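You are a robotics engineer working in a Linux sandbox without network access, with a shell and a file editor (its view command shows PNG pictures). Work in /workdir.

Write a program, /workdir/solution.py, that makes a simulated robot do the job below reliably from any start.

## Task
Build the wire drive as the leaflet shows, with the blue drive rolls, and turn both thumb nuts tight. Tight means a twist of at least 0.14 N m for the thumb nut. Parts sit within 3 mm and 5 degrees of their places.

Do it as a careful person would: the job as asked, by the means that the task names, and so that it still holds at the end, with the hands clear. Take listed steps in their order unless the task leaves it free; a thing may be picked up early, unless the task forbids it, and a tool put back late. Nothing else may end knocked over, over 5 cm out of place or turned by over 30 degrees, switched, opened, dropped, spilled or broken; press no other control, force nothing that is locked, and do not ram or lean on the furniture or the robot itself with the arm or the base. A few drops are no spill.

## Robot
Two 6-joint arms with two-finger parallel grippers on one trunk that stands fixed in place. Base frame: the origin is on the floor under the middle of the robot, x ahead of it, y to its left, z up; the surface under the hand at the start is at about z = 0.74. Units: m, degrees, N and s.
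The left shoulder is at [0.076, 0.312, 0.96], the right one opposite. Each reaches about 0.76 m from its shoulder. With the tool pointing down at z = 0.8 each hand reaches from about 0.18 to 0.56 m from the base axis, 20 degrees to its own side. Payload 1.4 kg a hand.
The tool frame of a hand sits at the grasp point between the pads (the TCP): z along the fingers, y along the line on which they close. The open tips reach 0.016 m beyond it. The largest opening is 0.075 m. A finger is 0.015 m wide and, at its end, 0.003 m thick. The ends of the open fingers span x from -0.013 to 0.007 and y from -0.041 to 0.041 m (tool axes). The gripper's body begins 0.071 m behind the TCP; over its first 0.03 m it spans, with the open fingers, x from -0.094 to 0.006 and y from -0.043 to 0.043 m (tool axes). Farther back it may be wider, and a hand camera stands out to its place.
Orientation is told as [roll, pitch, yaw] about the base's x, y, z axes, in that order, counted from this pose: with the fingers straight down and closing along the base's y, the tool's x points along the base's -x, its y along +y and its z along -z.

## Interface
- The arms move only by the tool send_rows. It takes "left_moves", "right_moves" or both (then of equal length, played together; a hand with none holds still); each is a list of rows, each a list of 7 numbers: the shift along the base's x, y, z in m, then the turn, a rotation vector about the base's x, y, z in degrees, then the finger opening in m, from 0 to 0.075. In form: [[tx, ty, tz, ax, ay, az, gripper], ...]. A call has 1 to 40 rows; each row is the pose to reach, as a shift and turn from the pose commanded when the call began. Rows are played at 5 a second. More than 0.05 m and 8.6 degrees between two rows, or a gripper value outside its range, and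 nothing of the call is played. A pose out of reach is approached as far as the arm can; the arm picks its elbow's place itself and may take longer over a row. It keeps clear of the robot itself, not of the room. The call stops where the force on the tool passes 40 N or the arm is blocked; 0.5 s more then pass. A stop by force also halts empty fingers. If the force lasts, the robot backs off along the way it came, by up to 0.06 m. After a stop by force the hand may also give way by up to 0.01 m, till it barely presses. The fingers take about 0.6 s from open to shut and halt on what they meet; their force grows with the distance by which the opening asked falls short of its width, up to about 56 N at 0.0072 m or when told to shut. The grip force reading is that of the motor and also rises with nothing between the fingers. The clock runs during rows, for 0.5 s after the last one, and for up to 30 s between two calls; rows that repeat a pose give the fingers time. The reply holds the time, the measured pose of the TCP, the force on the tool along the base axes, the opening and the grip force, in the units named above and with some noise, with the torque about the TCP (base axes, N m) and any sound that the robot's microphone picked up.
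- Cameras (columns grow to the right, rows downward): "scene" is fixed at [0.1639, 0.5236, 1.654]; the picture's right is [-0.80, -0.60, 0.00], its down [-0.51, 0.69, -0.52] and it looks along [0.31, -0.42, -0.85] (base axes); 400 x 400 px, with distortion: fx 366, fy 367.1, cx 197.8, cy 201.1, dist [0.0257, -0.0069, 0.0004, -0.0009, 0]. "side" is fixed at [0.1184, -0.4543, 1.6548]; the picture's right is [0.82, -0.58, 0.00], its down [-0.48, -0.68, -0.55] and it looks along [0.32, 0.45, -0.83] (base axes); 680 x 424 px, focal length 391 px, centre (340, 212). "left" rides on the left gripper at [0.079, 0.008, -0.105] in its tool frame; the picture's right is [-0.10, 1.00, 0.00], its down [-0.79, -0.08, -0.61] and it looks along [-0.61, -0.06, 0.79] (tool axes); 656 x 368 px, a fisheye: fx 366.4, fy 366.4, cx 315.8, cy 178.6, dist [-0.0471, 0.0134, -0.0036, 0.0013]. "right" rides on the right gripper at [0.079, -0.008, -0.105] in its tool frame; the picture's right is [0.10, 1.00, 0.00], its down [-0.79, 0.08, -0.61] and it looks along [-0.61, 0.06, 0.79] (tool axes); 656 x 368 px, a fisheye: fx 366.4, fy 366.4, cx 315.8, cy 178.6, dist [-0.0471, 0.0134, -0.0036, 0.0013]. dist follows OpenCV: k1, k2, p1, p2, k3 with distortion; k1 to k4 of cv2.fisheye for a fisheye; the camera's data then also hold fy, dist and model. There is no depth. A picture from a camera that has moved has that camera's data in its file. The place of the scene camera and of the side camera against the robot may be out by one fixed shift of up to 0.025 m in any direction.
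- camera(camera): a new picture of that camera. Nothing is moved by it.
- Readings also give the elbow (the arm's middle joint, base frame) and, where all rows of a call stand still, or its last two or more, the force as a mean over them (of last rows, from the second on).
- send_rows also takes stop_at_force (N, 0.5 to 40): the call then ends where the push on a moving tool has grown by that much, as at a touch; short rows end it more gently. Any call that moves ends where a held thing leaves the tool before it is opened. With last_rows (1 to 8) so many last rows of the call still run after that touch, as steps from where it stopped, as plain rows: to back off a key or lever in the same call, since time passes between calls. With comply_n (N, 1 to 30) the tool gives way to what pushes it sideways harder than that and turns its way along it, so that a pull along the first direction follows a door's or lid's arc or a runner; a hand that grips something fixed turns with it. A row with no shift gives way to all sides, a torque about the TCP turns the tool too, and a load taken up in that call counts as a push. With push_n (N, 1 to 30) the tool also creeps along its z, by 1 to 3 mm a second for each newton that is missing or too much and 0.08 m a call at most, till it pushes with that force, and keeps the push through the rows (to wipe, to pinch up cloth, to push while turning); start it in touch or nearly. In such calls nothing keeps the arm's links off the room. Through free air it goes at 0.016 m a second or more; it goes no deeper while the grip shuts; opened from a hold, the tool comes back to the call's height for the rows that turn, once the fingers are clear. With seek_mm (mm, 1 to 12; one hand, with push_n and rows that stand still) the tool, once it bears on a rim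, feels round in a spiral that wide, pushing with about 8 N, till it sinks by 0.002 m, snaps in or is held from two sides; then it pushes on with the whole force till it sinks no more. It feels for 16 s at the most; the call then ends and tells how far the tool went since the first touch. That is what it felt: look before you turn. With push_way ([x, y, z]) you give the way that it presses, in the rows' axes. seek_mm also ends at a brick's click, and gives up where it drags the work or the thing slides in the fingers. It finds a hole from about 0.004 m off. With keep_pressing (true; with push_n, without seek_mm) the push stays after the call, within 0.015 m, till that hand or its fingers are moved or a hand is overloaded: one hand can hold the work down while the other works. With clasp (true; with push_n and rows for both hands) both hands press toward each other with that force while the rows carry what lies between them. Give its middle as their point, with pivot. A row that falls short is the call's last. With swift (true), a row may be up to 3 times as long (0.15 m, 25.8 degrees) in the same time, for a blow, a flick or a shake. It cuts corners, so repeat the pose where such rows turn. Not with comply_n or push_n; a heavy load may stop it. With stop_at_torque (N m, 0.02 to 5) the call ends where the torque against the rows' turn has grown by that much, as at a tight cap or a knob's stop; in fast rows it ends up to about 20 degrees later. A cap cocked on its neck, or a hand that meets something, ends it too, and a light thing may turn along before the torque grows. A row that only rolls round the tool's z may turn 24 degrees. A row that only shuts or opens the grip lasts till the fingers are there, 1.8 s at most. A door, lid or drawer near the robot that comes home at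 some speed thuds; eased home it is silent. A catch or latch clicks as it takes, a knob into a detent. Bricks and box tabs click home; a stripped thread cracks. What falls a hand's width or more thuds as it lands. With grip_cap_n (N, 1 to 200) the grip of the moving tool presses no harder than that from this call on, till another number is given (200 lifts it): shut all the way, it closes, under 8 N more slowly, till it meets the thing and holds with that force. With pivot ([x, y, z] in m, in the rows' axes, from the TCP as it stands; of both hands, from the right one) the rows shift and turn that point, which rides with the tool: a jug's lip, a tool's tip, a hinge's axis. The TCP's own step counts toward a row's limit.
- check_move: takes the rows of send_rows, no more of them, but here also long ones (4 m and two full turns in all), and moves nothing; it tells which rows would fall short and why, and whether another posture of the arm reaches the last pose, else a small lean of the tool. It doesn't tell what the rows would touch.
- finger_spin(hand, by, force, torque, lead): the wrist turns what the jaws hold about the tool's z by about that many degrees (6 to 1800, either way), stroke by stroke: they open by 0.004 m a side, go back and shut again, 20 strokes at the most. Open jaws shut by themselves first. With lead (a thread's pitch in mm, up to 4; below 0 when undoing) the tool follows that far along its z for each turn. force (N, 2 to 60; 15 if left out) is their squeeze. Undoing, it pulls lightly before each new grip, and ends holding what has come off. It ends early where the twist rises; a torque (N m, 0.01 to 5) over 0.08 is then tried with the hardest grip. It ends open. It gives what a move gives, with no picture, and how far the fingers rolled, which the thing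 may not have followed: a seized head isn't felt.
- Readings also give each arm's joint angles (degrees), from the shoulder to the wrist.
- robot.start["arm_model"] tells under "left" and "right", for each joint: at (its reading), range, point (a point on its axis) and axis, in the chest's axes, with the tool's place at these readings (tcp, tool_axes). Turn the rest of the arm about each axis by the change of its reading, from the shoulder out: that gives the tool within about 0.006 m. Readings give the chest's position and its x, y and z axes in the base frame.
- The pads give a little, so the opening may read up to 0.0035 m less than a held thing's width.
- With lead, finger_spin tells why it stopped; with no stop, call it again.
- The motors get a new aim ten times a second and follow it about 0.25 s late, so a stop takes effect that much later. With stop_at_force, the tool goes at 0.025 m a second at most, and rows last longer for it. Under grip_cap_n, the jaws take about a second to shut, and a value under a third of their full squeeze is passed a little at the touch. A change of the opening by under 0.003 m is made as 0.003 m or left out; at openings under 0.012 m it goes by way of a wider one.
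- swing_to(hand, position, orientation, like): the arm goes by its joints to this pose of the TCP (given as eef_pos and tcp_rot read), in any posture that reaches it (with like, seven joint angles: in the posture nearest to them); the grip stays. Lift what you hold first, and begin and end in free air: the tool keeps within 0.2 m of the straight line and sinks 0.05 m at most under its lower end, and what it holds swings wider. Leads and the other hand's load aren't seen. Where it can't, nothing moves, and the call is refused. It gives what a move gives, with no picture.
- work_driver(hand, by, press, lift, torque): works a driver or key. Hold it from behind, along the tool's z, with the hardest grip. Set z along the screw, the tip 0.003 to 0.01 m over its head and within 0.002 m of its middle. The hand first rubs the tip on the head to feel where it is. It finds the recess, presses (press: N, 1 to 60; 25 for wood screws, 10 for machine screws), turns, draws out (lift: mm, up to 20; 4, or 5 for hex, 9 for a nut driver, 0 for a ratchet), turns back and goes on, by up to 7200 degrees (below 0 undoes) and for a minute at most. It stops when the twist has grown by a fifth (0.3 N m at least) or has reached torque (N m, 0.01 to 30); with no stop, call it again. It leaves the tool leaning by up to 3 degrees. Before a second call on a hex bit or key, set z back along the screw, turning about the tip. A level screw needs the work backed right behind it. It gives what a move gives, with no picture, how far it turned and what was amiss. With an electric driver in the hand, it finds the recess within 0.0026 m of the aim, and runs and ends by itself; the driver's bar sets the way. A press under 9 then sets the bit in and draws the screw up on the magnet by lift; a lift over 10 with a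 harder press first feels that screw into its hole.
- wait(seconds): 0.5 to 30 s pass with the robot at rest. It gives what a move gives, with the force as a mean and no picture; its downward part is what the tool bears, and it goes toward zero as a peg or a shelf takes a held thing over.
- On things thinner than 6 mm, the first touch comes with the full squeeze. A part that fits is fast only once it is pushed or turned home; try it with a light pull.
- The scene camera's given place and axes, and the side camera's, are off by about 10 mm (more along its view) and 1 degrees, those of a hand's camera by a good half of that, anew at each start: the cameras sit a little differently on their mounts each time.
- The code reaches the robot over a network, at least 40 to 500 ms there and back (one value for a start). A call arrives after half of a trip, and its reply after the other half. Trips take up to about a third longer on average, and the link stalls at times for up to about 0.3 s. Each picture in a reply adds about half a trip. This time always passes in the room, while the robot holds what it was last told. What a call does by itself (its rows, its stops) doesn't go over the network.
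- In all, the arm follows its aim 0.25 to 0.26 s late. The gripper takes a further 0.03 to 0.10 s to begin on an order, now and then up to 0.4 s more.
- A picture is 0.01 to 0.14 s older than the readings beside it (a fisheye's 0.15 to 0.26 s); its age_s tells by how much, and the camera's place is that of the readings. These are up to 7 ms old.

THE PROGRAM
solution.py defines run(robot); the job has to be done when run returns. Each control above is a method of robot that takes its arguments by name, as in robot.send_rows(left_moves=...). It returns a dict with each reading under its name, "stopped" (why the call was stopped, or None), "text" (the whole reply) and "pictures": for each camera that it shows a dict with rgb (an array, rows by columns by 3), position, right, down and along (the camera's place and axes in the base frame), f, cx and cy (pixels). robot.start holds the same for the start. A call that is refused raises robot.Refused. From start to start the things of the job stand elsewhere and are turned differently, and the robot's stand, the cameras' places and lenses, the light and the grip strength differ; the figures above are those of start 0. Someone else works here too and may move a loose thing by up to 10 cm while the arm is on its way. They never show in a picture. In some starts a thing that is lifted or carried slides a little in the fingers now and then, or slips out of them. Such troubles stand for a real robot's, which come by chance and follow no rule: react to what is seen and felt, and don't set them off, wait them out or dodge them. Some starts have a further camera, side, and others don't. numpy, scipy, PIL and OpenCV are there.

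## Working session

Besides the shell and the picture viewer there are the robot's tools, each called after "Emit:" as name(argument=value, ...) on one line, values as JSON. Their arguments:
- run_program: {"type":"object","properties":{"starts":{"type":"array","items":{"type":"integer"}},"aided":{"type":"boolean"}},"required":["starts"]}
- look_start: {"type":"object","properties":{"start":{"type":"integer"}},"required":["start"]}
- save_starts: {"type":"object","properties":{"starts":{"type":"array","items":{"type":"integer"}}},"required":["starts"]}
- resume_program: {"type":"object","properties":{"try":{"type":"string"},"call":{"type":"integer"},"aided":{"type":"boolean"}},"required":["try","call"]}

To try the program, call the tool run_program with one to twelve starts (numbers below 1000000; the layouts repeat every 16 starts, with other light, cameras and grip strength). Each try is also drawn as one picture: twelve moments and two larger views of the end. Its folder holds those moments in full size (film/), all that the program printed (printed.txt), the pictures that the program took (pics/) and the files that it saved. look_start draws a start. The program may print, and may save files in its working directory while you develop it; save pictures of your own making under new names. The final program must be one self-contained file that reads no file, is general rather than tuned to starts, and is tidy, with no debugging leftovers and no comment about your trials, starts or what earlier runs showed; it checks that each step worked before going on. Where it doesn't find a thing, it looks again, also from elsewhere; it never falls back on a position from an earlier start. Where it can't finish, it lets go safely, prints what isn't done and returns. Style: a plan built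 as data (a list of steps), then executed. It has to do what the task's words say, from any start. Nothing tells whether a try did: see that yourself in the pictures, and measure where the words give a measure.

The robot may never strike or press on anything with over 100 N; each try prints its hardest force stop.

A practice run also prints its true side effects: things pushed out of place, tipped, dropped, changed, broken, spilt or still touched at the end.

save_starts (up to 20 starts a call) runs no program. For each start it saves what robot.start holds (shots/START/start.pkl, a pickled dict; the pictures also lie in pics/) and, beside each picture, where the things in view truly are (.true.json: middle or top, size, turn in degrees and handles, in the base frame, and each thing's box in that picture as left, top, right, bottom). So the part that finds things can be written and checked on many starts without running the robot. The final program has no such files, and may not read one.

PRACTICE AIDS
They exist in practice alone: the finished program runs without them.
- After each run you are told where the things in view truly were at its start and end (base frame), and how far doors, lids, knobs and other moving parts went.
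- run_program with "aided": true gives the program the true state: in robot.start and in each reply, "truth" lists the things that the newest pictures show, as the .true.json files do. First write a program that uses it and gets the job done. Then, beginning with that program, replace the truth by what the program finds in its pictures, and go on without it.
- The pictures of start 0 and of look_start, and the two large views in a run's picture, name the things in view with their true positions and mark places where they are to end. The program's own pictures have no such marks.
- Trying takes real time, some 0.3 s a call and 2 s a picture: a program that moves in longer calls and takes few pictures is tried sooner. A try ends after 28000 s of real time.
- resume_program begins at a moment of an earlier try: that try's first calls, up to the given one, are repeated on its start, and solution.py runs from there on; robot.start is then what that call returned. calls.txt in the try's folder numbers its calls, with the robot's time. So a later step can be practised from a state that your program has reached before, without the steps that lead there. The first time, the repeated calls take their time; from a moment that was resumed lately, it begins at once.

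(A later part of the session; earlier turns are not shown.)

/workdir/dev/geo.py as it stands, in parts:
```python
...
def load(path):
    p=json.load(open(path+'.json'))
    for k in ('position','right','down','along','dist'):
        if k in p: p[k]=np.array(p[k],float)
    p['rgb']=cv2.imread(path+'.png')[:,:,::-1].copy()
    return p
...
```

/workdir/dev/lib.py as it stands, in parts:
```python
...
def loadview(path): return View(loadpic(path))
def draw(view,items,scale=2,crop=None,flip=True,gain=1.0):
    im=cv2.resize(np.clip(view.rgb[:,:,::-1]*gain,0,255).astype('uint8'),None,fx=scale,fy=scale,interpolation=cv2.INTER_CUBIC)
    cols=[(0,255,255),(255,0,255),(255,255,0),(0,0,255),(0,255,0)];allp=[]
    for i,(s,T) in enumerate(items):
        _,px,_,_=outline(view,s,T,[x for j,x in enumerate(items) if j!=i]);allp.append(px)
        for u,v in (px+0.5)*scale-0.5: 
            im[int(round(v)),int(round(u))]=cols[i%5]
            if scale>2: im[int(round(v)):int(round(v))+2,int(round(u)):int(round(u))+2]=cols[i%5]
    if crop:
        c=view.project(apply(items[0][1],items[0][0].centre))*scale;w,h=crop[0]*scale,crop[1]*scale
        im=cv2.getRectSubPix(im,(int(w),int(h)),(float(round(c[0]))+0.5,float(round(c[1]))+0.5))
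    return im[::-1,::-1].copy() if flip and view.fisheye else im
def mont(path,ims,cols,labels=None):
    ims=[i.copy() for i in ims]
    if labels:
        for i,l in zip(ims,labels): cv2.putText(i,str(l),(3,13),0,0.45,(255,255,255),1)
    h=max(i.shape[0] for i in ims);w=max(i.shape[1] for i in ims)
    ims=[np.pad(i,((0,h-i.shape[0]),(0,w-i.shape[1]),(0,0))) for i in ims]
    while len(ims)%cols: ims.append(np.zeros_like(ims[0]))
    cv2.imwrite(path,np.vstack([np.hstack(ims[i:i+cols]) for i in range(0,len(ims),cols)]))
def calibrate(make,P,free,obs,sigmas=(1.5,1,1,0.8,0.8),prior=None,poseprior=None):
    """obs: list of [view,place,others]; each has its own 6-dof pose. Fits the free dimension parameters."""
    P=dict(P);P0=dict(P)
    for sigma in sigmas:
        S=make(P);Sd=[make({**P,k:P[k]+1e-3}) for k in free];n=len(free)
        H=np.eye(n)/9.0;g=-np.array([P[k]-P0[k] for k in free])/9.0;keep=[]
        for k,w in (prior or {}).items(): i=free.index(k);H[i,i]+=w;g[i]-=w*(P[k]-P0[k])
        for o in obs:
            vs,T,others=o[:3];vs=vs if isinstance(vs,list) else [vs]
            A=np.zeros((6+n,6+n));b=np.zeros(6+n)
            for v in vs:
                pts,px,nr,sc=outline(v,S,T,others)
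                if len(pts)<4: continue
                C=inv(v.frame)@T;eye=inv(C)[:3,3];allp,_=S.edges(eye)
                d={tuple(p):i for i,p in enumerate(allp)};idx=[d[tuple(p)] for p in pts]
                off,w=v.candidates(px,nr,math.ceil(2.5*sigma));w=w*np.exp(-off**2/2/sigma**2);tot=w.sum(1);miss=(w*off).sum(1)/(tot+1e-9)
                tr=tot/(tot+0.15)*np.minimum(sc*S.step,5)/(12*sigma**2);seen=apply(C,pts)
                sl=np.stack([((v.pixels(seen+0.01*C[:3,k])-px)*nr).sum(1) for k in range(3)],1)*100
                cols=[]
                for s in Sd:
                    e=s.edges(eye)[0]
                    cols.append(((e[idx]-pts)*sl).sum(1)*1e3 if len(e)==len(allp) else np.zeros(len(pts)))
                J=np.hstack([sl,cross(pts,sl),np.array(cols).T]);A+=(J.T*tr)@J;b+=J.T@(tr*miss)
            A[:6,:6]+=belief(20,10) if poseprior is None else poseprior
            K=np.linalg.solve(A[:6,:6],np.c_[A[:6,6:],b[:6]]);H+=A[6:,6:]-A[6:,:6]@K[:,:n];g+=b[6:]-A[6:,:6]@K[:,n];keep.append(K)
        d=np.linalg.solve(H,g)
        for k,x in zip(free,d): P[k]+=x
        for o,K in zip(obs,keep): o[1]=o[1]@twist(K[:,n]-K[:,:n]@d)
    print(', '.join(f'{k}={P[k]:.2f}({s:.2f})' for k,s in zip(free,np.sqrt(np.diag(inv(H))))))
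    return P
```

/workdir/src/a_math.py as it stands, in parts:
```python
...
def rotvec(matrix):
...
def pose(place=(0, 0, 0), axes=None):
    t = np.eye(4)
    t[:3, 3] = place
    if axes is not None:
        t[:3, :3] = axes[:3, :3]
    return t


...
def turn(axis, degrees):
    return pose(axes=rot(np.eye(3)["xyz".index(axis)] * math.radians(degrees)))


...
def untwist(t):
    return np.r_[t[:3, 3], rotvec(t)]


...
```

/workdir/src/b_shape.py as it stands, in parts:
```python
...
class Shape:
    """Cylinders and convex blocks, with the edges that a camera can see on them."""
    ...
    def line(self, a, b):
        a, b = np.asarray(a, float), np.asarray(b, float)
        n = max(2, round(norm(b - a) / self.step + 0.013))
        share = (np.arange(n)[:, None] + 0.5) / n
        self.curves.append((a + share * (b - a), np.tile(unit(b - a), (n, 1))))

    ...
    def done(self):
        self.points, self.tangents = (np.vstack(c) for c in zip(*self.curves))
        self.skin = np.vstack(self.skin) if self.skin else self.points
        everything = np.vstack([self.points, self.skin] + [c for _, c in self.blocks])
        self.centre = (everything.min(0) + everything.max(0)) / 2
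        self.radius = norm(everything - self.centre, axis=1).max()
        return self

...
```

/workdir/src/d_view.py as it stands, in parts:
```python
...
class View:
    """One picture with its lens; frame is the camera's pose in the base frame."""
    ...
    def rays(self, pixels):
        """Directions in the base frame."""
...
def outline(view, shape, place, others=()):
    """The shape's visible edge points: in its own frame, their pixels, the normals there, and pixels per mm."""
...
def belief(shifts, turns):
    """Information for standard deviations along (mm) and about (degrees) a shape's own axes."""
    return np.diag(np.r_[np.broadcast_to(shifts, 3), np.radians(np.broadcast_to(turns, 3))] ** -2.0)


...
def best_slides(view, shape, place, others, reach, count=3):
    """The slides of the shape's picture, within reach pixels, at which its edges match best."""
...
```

View /workdir/v/a.png

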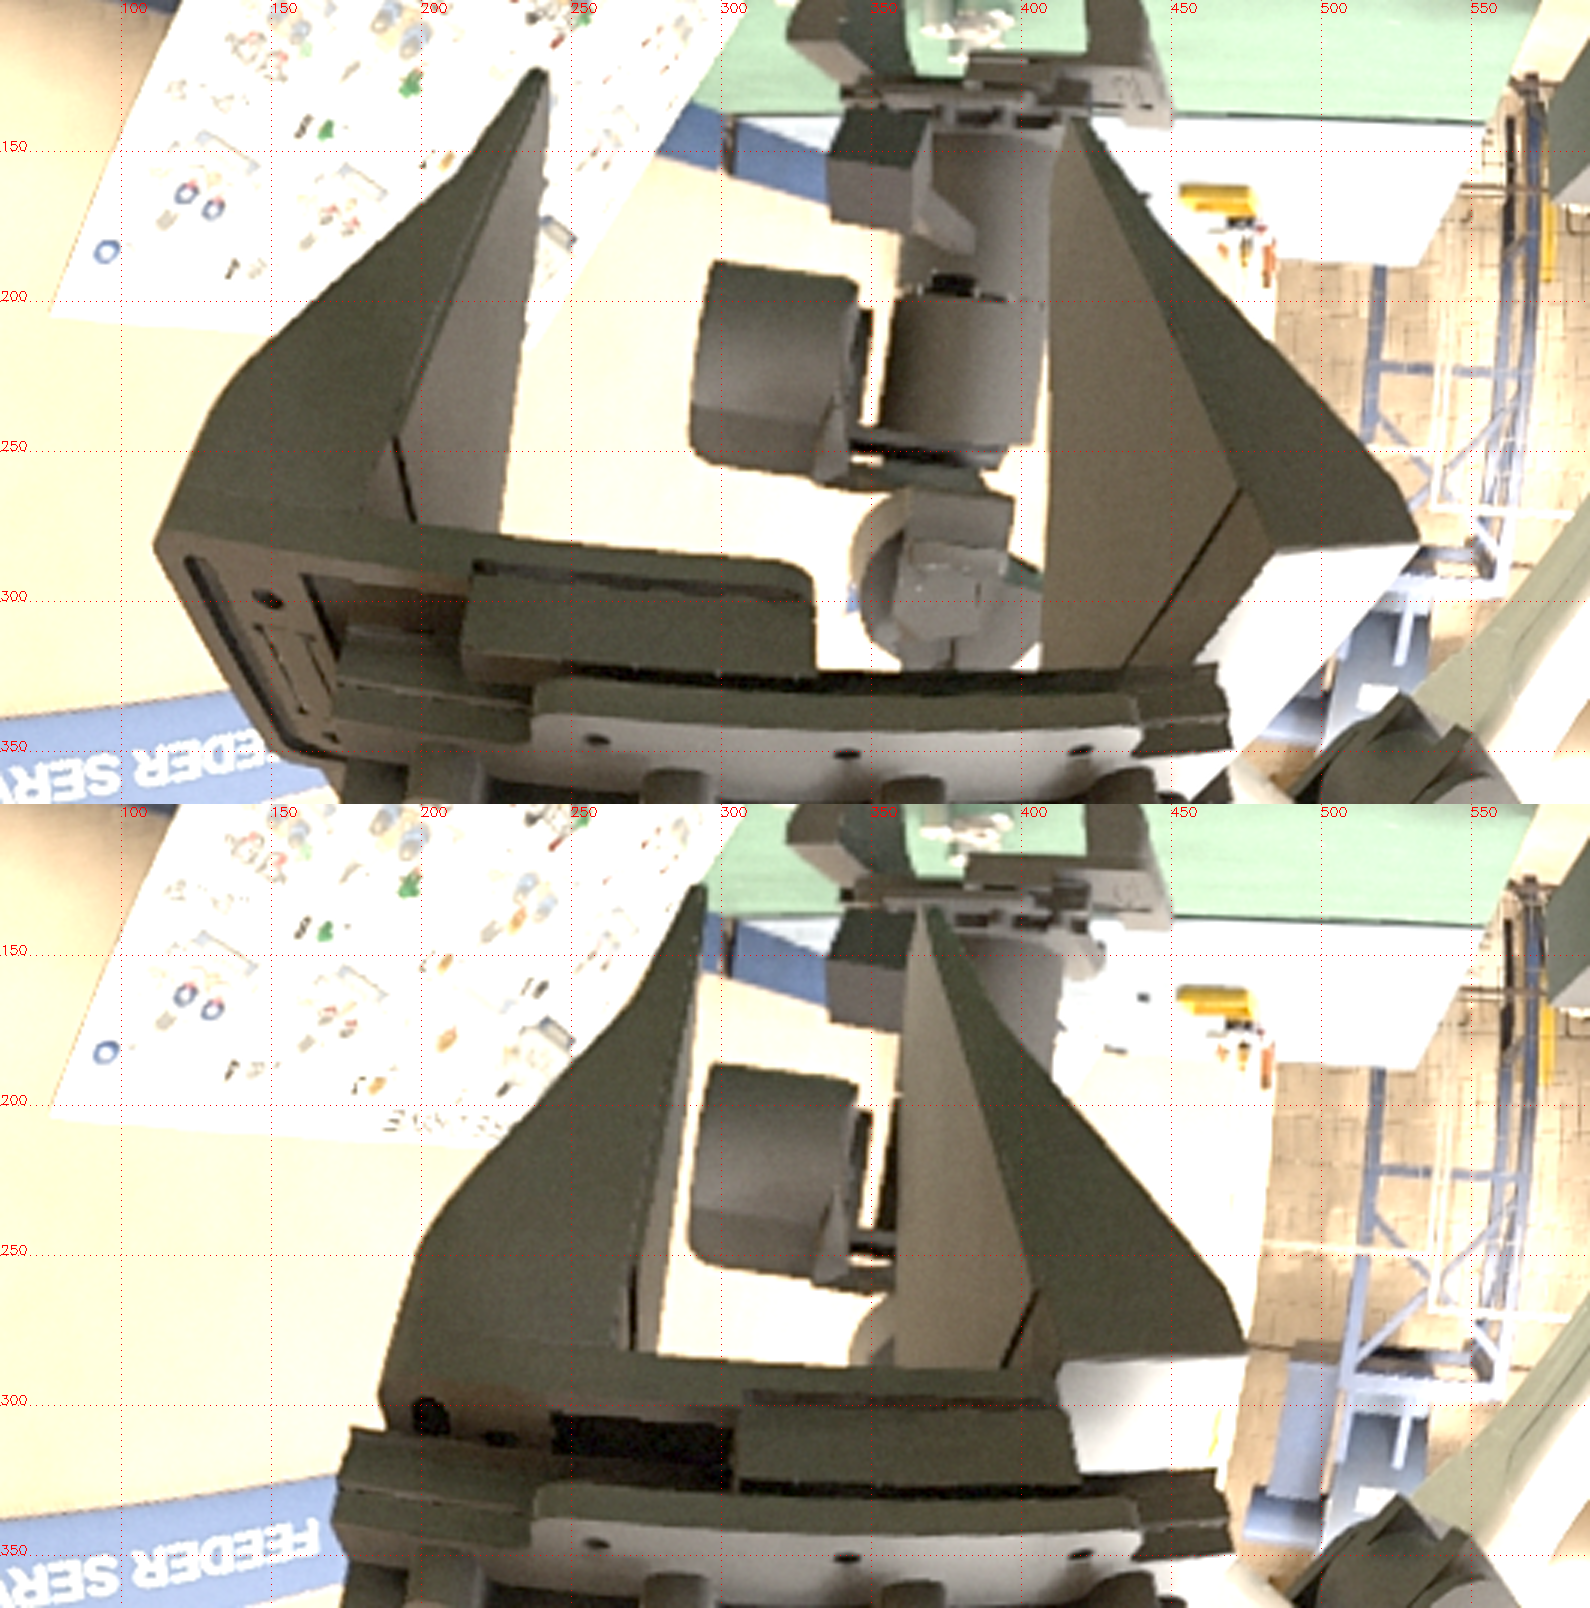

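```bash
cd /workdir; cat >> dev/lib.py <<'E'
def rpy(e): return turn('z',e[2])@turn('y',e[1])@turn('x',e[0])@DOWN
def toolpose(o,n): return pose(np.array(o[n+'_eef_pos'])*1000,rpy(o[n+'_tcp_rot']))
def startpkl(s): return pickle.load(open(f'/workdir/shots/{s}/start.pkl','rb'))
E
cat > /tmp/t.py <<'E'
import sys; sys.path.insert(0,'/workdir/dev')
from lib import *
for s in (0,1,2,3):
  d=startpkl(s)
  for n in ('left','right'):
    v=View(d['pictures'][n]);M=inv(toolpose(d,n))@v.given;print(s,n,M[:3,3],np.degrees(rotvec(M)),v.focal,v.middle,v.dist*100)
d=startpkl(1);v=View(d['pictures']['right']);v.frame=inv(toolpose(d,'right'))@v.given
def tri(a,b,sg):
    A=np.zeros((3,3));B=np.zeros(3)
    for px,op in ((a,75),(b,30)):
        r=v.rays(px);M=np.eye(3)-np.outer(r,r);A+=M;B+=M@(v.frame[:3,3]-[0,sg*op/2,0])
    return np.linalg.solve(A,B)
print('tip',tri((242.3,124),(295,127.3),-1));print('k1',tri((216.7,155),(273.3,160.3),-1));print('k2',tri((134,230.7),(199,248.7),-1));print('root',tri((111,282),(186.3,296),-1))
print('ro',tri((533,280),(475.7,283),1));print('ri',tri((485,285),(411.7,288),1));print('k',tri((524,260),(467.3,260.3),1));print('in',tri((474.3,262.3),(406.7,261.3),1))
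def ony(px,y): r=v.rays(px);return v.frame[:3,3]+r*(y-v.frame[1,3])/r[1]
for px in ((242.3,124),(242.7,140),(226,276.7),(191,243)): print(ony(px,-37.5))
for px in ((410.7,160),(406.7,322.7),(474.3,262.3)): print(ony(px,37.5))
E
python3 /tmp/t.py; python3 - <<'E'
import cv2,numpy as np
ims=[]
for n,(x,y) in (('005',(270,90)),('013',(260,110)),('041',(190,190))):
    im=cv2.imread(f'/workdir/runs/006_start1/pics/{n}_right.png')[::-1,::-1][y:y+178,x:x+170].astype(float);im=(np.clip(im/130,0,1)**0.7*255).astype('uint8');ims.append(cv2.resize(im,None,fx=3,fy=3,interpolation=cv2.INTER_CUBIC))
ims[0]=cv2.resize((np.clip(cv2.imread(f'/workdir/runs/006_start1/pics/005_right.png')[::-1,::-1][110:288,270:440]/130,0,1)**0.7*255).astype('uint8'),None,fx=3,fy=3,interpolation=cv2.INTER_CUBIC)
ims[1]=cv2.resize((np.clip(cv2.imread(f'/workdir/runs/006_start1/pics/039_right.png')[::-1,::-1][190:368,230:400]/130,0,1)**0.7*255).astype('uint8'),None,fx=3,fy=3,interpolation=cv2.INTER_CUBIC)
cv2.imwrite('/workdir/v/a.png',np.hstack(ims))
E
```

```text
0 left [  79.68    7.11 -104.78] [-28.56 -31.37  91.74] [366.4 366.4] [315.3 178.1] [-4.71  1.34 -0.36  0.13]
0 right [  78.67   -6.7  -104.56] [-30.6  -27.81  81.13] [366.4 366.4] [315.3 178.1] [-4.71  1.34 -0.36  0.13]
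1 left [  79.6     7.34 -104.8 ] [-28.44 -31.31  91.82] [366.4 366.4] [315.3 178.1] [-4.71  1.34 -0.36  0.13]
1 right [  78.59   -6.66 -104.85] [-30.63 -27.72  81.06] [366.4 366.4] [315.3 178.1] [-4.71  1.34 -0.36  0.13]
2 left [  78.74    7.68 -105.18] [-28.57 -31.35  91.78] [366.4 366.4] [315.3 178.1] [-4.71  1.34 -0.36  0.13]
2 right [  80.33   -8.17 -104.64] [-30.63 -27.71  81.02] [366.4 366.4] [315.3 178.1] [-4.71  1.34 -0.36  0.13]
3 left [  79.65    7.47 -104.89] [-28.39 -31.29  91.67] [366.4 366.4] [315.3 178.1] [-4.71  1.34 -0.36  0.13]
3 right [  78.8    -6.57 -104.75] [-30.51 -27.7   80.99] [366.4 366.4] [315.3 178.1] [-4.71  1.34 -0.36  0.13]
tip [ 1.16  7.44 29.2 ]
k1 [-3.03  0.2  10.45]
k2 [ -2.67 -17.81 -35.54]
root [ -0.15 -16.91 -55.83]
ro [  1.23  32.78 -48.44]
ri [  4.77  10.63 -52.01]
k [  2.18  31.81 -40.56]
in [  1.58  12.12 -40.57]
[-23.57 -37.5   71.75]
[-34.68 -37.5   72.55]
[-74.28 -37.5    5.06]
[ -7.87 -37.5  -31.17]
[ 4.25 37.5   7.48]
[-32.97  37.5  -41.19]
[ 18.11  37.5  -54.48]
```

View /workdir/v/a.png

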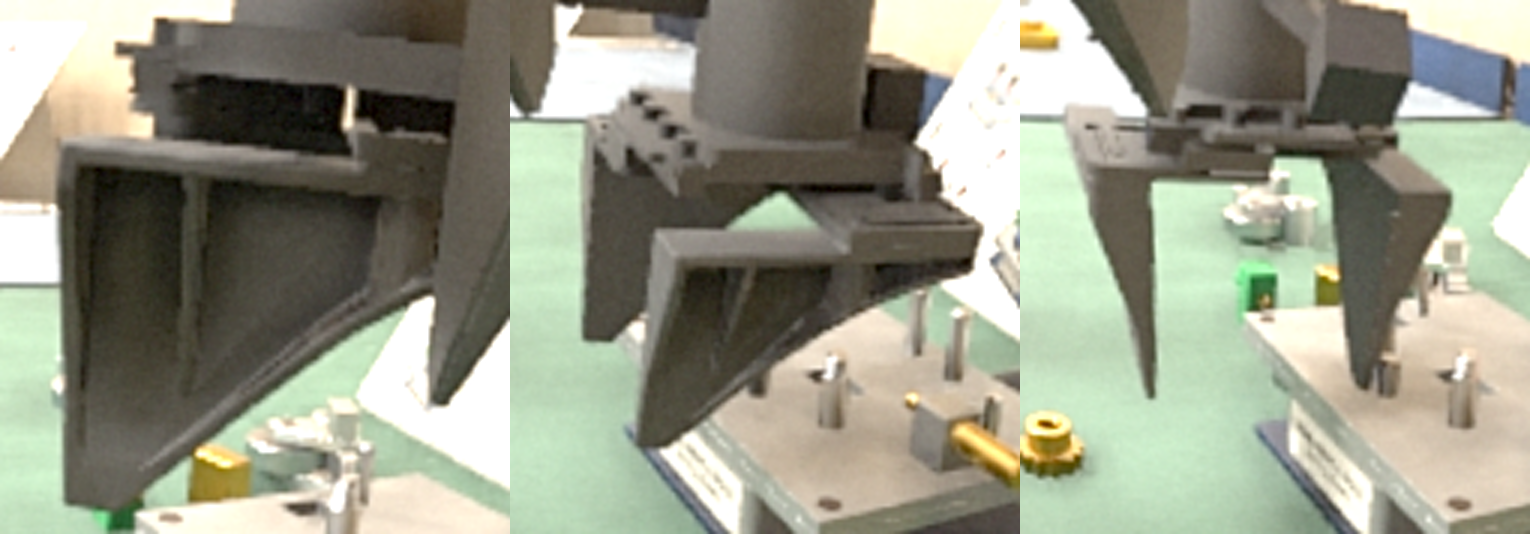

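```bash
cd /workdir; cat > dev/m_fing.py <<'E'
import sys; sys.path.insert(0,'/workdir/dev')
from lib import *
# y is measured outward from the nominal pad face
P=dict(x0=7,xr=6,i0=0,i3=2,o0=2.5,z1=-2,o1=7,z2=-52,o2=24,z3=-63,o3=24.5,xt=-3,fx=-45,fz=-20,fi=1.2,z3b=-63,o3b=24.5)
def add(s,g,op,dx=0):
    for k in (-1,1):
        Y=lambda y:k*(op/2+y)
        xn=lambda z:g.x0+(g.xr-g.x0)*(16-z)/79
        yi=lambda z:g.i0+(g.i3-g.i0)*(16-z)/79
        z3,o3=(g.z3,g.o3) if k>0 else (g.z3b,g.o3b)
        N=lambda y,z:(xn(z),Y(y),z)
        s.line(N(yi(16),16),N(yi(-50),-50))
        outer=[N(g.o0,16),N(g.o1,g.z1),N(g.o2,g.z2),N(o3,z3)]
        for a,b in zip(outer,outer[1:]): s.line(a,b)
        s.line(N(yi(16),16),N(g.o0,16))
        s.line((g.xt,Y(g.i0),16),(g.fx,Y(g.fi),g.fz));s.line((g.xt,Y(g.i0),16),N(yi(16),16))
        if k>0: s.line(N(yi(z3),z3),N(o3,z3))
def make(P,op=75):
    g=type('o',(),P);s=Shape(1.0);add(s,g,op);return s.done()
if __name__=='__main__':
    obs=[]
    S=make(P)
    for st in range(16):
        d=startpkl(st)
        for n in ('left','right'):
            v=View(d['pictures'][n]);v.frame=inv(toolpose(d,n))@v.given;best=None
            for dz in (-14,-7,0,7,14):
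                T=pose(v.frame[:3,2]*dz)
                for sc,a,b in best_slides(v,S,T,(),50,2):
                    T1=pose(T[:3,3]+(v.rays(b)-v.rays(a))*110)
                    f=fit([v],S,T1,belief(10,0.7),sigmas=(4,3,2,1.4))
                    if best is None or f.score>best.score: best=f
            obs.append([v,best.place,()]);print(st,n,round(best.score,2),untwist(inv(v.frame)@inv(best.place)@v.frame)*[1,1,1,57,57,57])
    pickle.dump([o[1] for o in obs],open('dev/fing0.pkl','wb'))
    mont('v/a.png',[draw(o[0],[(S,o[1])],1,(460,240),gain=2) for o in obs[:12]],3)
E
time python3 dev/m_fing.py
```

```text
0 left 0.42 [ 3.55  2.04 -6.6   1.38 -0.68  0.29]
0 right 0.4 [-1.53 -1.63 15.82  1.83  0.87  0.49]
1 left 0.48 [ 1.49  1.11 -3.35  0.86  0.75 -0.74]
1 right 0.5 [ -8.53   6.5  -13.38   1.38   0.5    0.15]
2 left 0.48 [ 5.38 -2.69 -0.45  1.74 -0.53 -0.35]
2 right 0.41 [-5.75  2.75  2.14  1.27  1.15 -0.15]
3 left 0.4 [-8.09  1.93 -1.01  1.15  0.01  0.16]
3 right 0.48 [ -0.71   1.21 -11.24   1.11   0.59   0.48]
4 left 0.45 [ 4.6   0.76  6.21  1.61 -0.03 -0.31]
4 right 0.47 [-3.71  1.42 12.47  1.71  1.07  0.21]
5 left 0.44 [-3.84 -0.87 -5.37  0.97 -0.47  0.29]
5 right 0.41 [-3.51  5.82  8.39  0.85  1.07 -0.35]
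6 left 0.5 [-0.83  2.89  4.66  0.78 -0.3   0.16]
6 right 0.48 [ 1.3  -2.04 -1.7   1.    0.53 -0.3 ]
7 left 0.46 [-2.17 -0.29  4.25  1.15 -0.46 -0.47]
7 right 0.45 [-0.44  6.77  1.24  1.23  0.84  1.  ]
8 left 0.41 [-3.77  3.83 -2.45  1.17 -0.12 -0.31]
8 right 0.47 [-0.48  2.87 -3.81  1.12  0.74  0.36]
9 left 0.41 [ 4.55 -4.53 -9.04  1.42 -0.35 -0.22]
9 right 0.4 [-2.53  7.2   3.53  1.01  1.55  0.17]
10 left 0.46 [ 1.66 -2.62  7.34  1.05 -0.06  0.02]
10 right 0.46 [-1.28 -2.33 14.72  1.84  0.11  0.24]
11 left 0.5 [ 2.97  0.37 -5.98  1.21 -1.09  0.65]
11 right 0.41 [0.16 2.15 3.17 1.12 0.5  0.33]
12 left 0.46 [ 2.99 -1.95  0.22  1.32 -0.45 -0.01]
12 right 0.32 [0.18 2.36 0.89 1.09 1.24 0.11]
13 left 0.45 [-0.09  3.06  6.36  1.07  0.05 -0.05]
13 right 0.42 [ -5.26  -3.96 -11.09   1.42   0.96   1.02]
14 left 0.49 [-4.17  4.18 -3.26  1.35 -1.2  -0.08]
14 right 0.47 [-4.37 10.5  -5.51  1.34  0.55  0.1 ]
15 left 0.47 [ 2.23  5.74 -3.55  1.32 -0.11 -0.09]
15 right 0.44 [-4.72 -0.24  7.87  1.34  1.04 -0.14]
real	0m8.225s
user	0m7.771s
sys	0m0.623s
```

View /workdir/v/a.png

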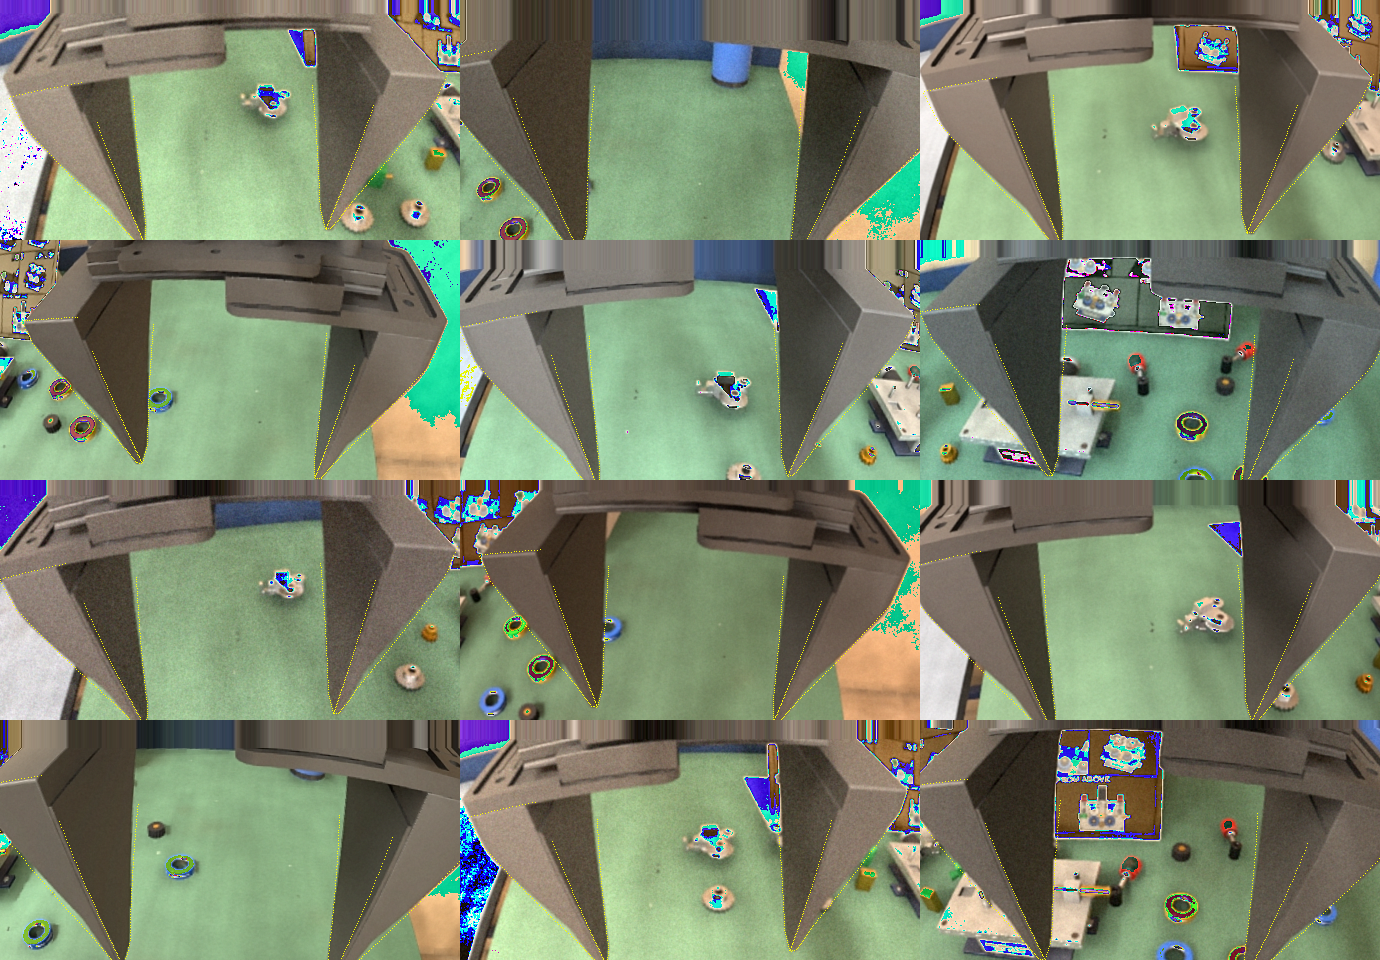

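```bash
cd /workdir; python3 - <<'E'
s=open('dev/lib.py').read()
s=s.replace("view.rgb[:,:,::-1]*gain","view.rgb[:,:,::-1]*float(gain)")
s=s.replace("""        S=make(P);Sd=[make({**P,k:P[k]+1e-3}) for k in free];n=len(free)
""","""        cache={};n=len(free)
        def shapes(v):
            a=getattr(v,'arg',())
            if a not in cache: cache[a]=make(P,*a),[make({**P,k:P[k]+1e-3},*a) for k in free]
            return cache[a]
""")
s=s.replace("""                pts,px,nr,sc=outline(v,S,T,others)
""","""                S,Sd=shapes(v);pts,px,nr,sc=outline(v,S,T,others)
""")
s=s.replace("""            A[:6,:6]+=belief(20,10) if poseprior is None else poseprior
""","""            A[:6,:6]+=belief(20,10) if poseprior is None else poseprior
            if len(o)>3: b[:6]-=poseprior@untwist(inv(o[3])@T)
""")
open('dev/lib.py','w').write(s)
E
cat > /tmp/t.py <<'E'
import sys; sys.path.insert(0,'/workdir/dev')
from m_fing import *
Ts=pickle.load(open('dev/fing0.pkl','rb'));obs=[]
for st in range(16):
    d=startpkl(st)
    for n in ('left','right'):
        v=View(d['pictures'][n]);v.frame=inv(toolpose(d,n))@v.given;v.arg=(round(d[n+'_opening']*1000,1),);vs=[v]
        if st==1:
            for f,op in ((('010',0),('021',30),('025',0),('007',75)) if n=='left' else (('045',50),('048',30),('050',15),('053',0),('005',75))):
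                w=loadview(f'runs/006_start1/pics/{f}_{n}');w.frame=v.frame;w.arg=(op,);vs.append(w)
        obs.append([vs,Ts[len(obs)],(),np.eye(4)])
free=[k for k in P if k not in('x0','xt','fx')]
P=calibrate(make,P,free,obs,sigmas=(3,2.5,2,2,1.5,1.5,1,1,1,0.8,0.8,0.8),poseprior=belief(7,0.35))
E=np.array([untwist(inv(o[0][0].frame)@inv(o[1])@o[0][0].frame)*[1,1,1,57,57,57] for o in obs])
print(E[::2].mean(0),E[::2].std(0),E[1::2].mean(0),E[1::2].std(0))
print([round(fit(o[0][:1],make(P),o[1],belief(7,.35),expected=np.eye(4),sigmas=(1,.8)).score,2) for o in obs])
mont('v/a.png',[draw(v,[(make(P,*v.arg),o[1])],2,(400,200),gain=2) for o,k in ((obs[2],0),(obs[2],2),(obs[3],0),(obs[3],3)) for v in o[0][k:k+1]],2)
E
time python3 /tmp/t.py
```

```text
xr=6.88(0.19), i0=-0.79(0.05), i3=3.84(0.06), o0=2.70(0.08), z1=-9.60(0.27), o1=7.29(0.09), z2=-48.08(0.24), o2=23.26(0.07), z3=-60.89(0.20), o3=23.35(0.10), fz=-26.13(0.52), fi=1.83(0.06), z3b=-62.97(3.00), o3b=23.29(0.10)
[-0.74 -2.7   0.95 -0.05  0.08 -0.08] [3.81 2.75 4.84 0.25 0.28 0.27] [-0.43 -0.36  2.08  0.05  0.04  0.14] [2.68 3.72 8.16 0.33 0.26 0.36]
[np.float64(0.56), np.float64(0.67), np.float64(0.7), np.float64(0.72), np.float64(0.69), np.float64(0.55), np.float64(0.53), np.float64(0.69), np.float64(0.69), np.float64(0.75), np.float64(0.56), np.float64(0.53), np.float64(0.67), np.float64(0.72), np.float64(0.68), np.float64(0.66), np.float64(0.6), np.float64(0.72), np.float64(0.55), np.float64(0.53), np.float64(0.62), np.float64(0.72), np.float64(0.67), np.float64(0.62), np.float64(0.65), np.float64(0.46), np.float64(0.66), np.float64(0.54), np.float64(0.7), np.float64(0.67), np.float64(0.68), np.float64(0.66)]
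real	0m5.550s
user	0m5.133s
sys	0m0.647s
```

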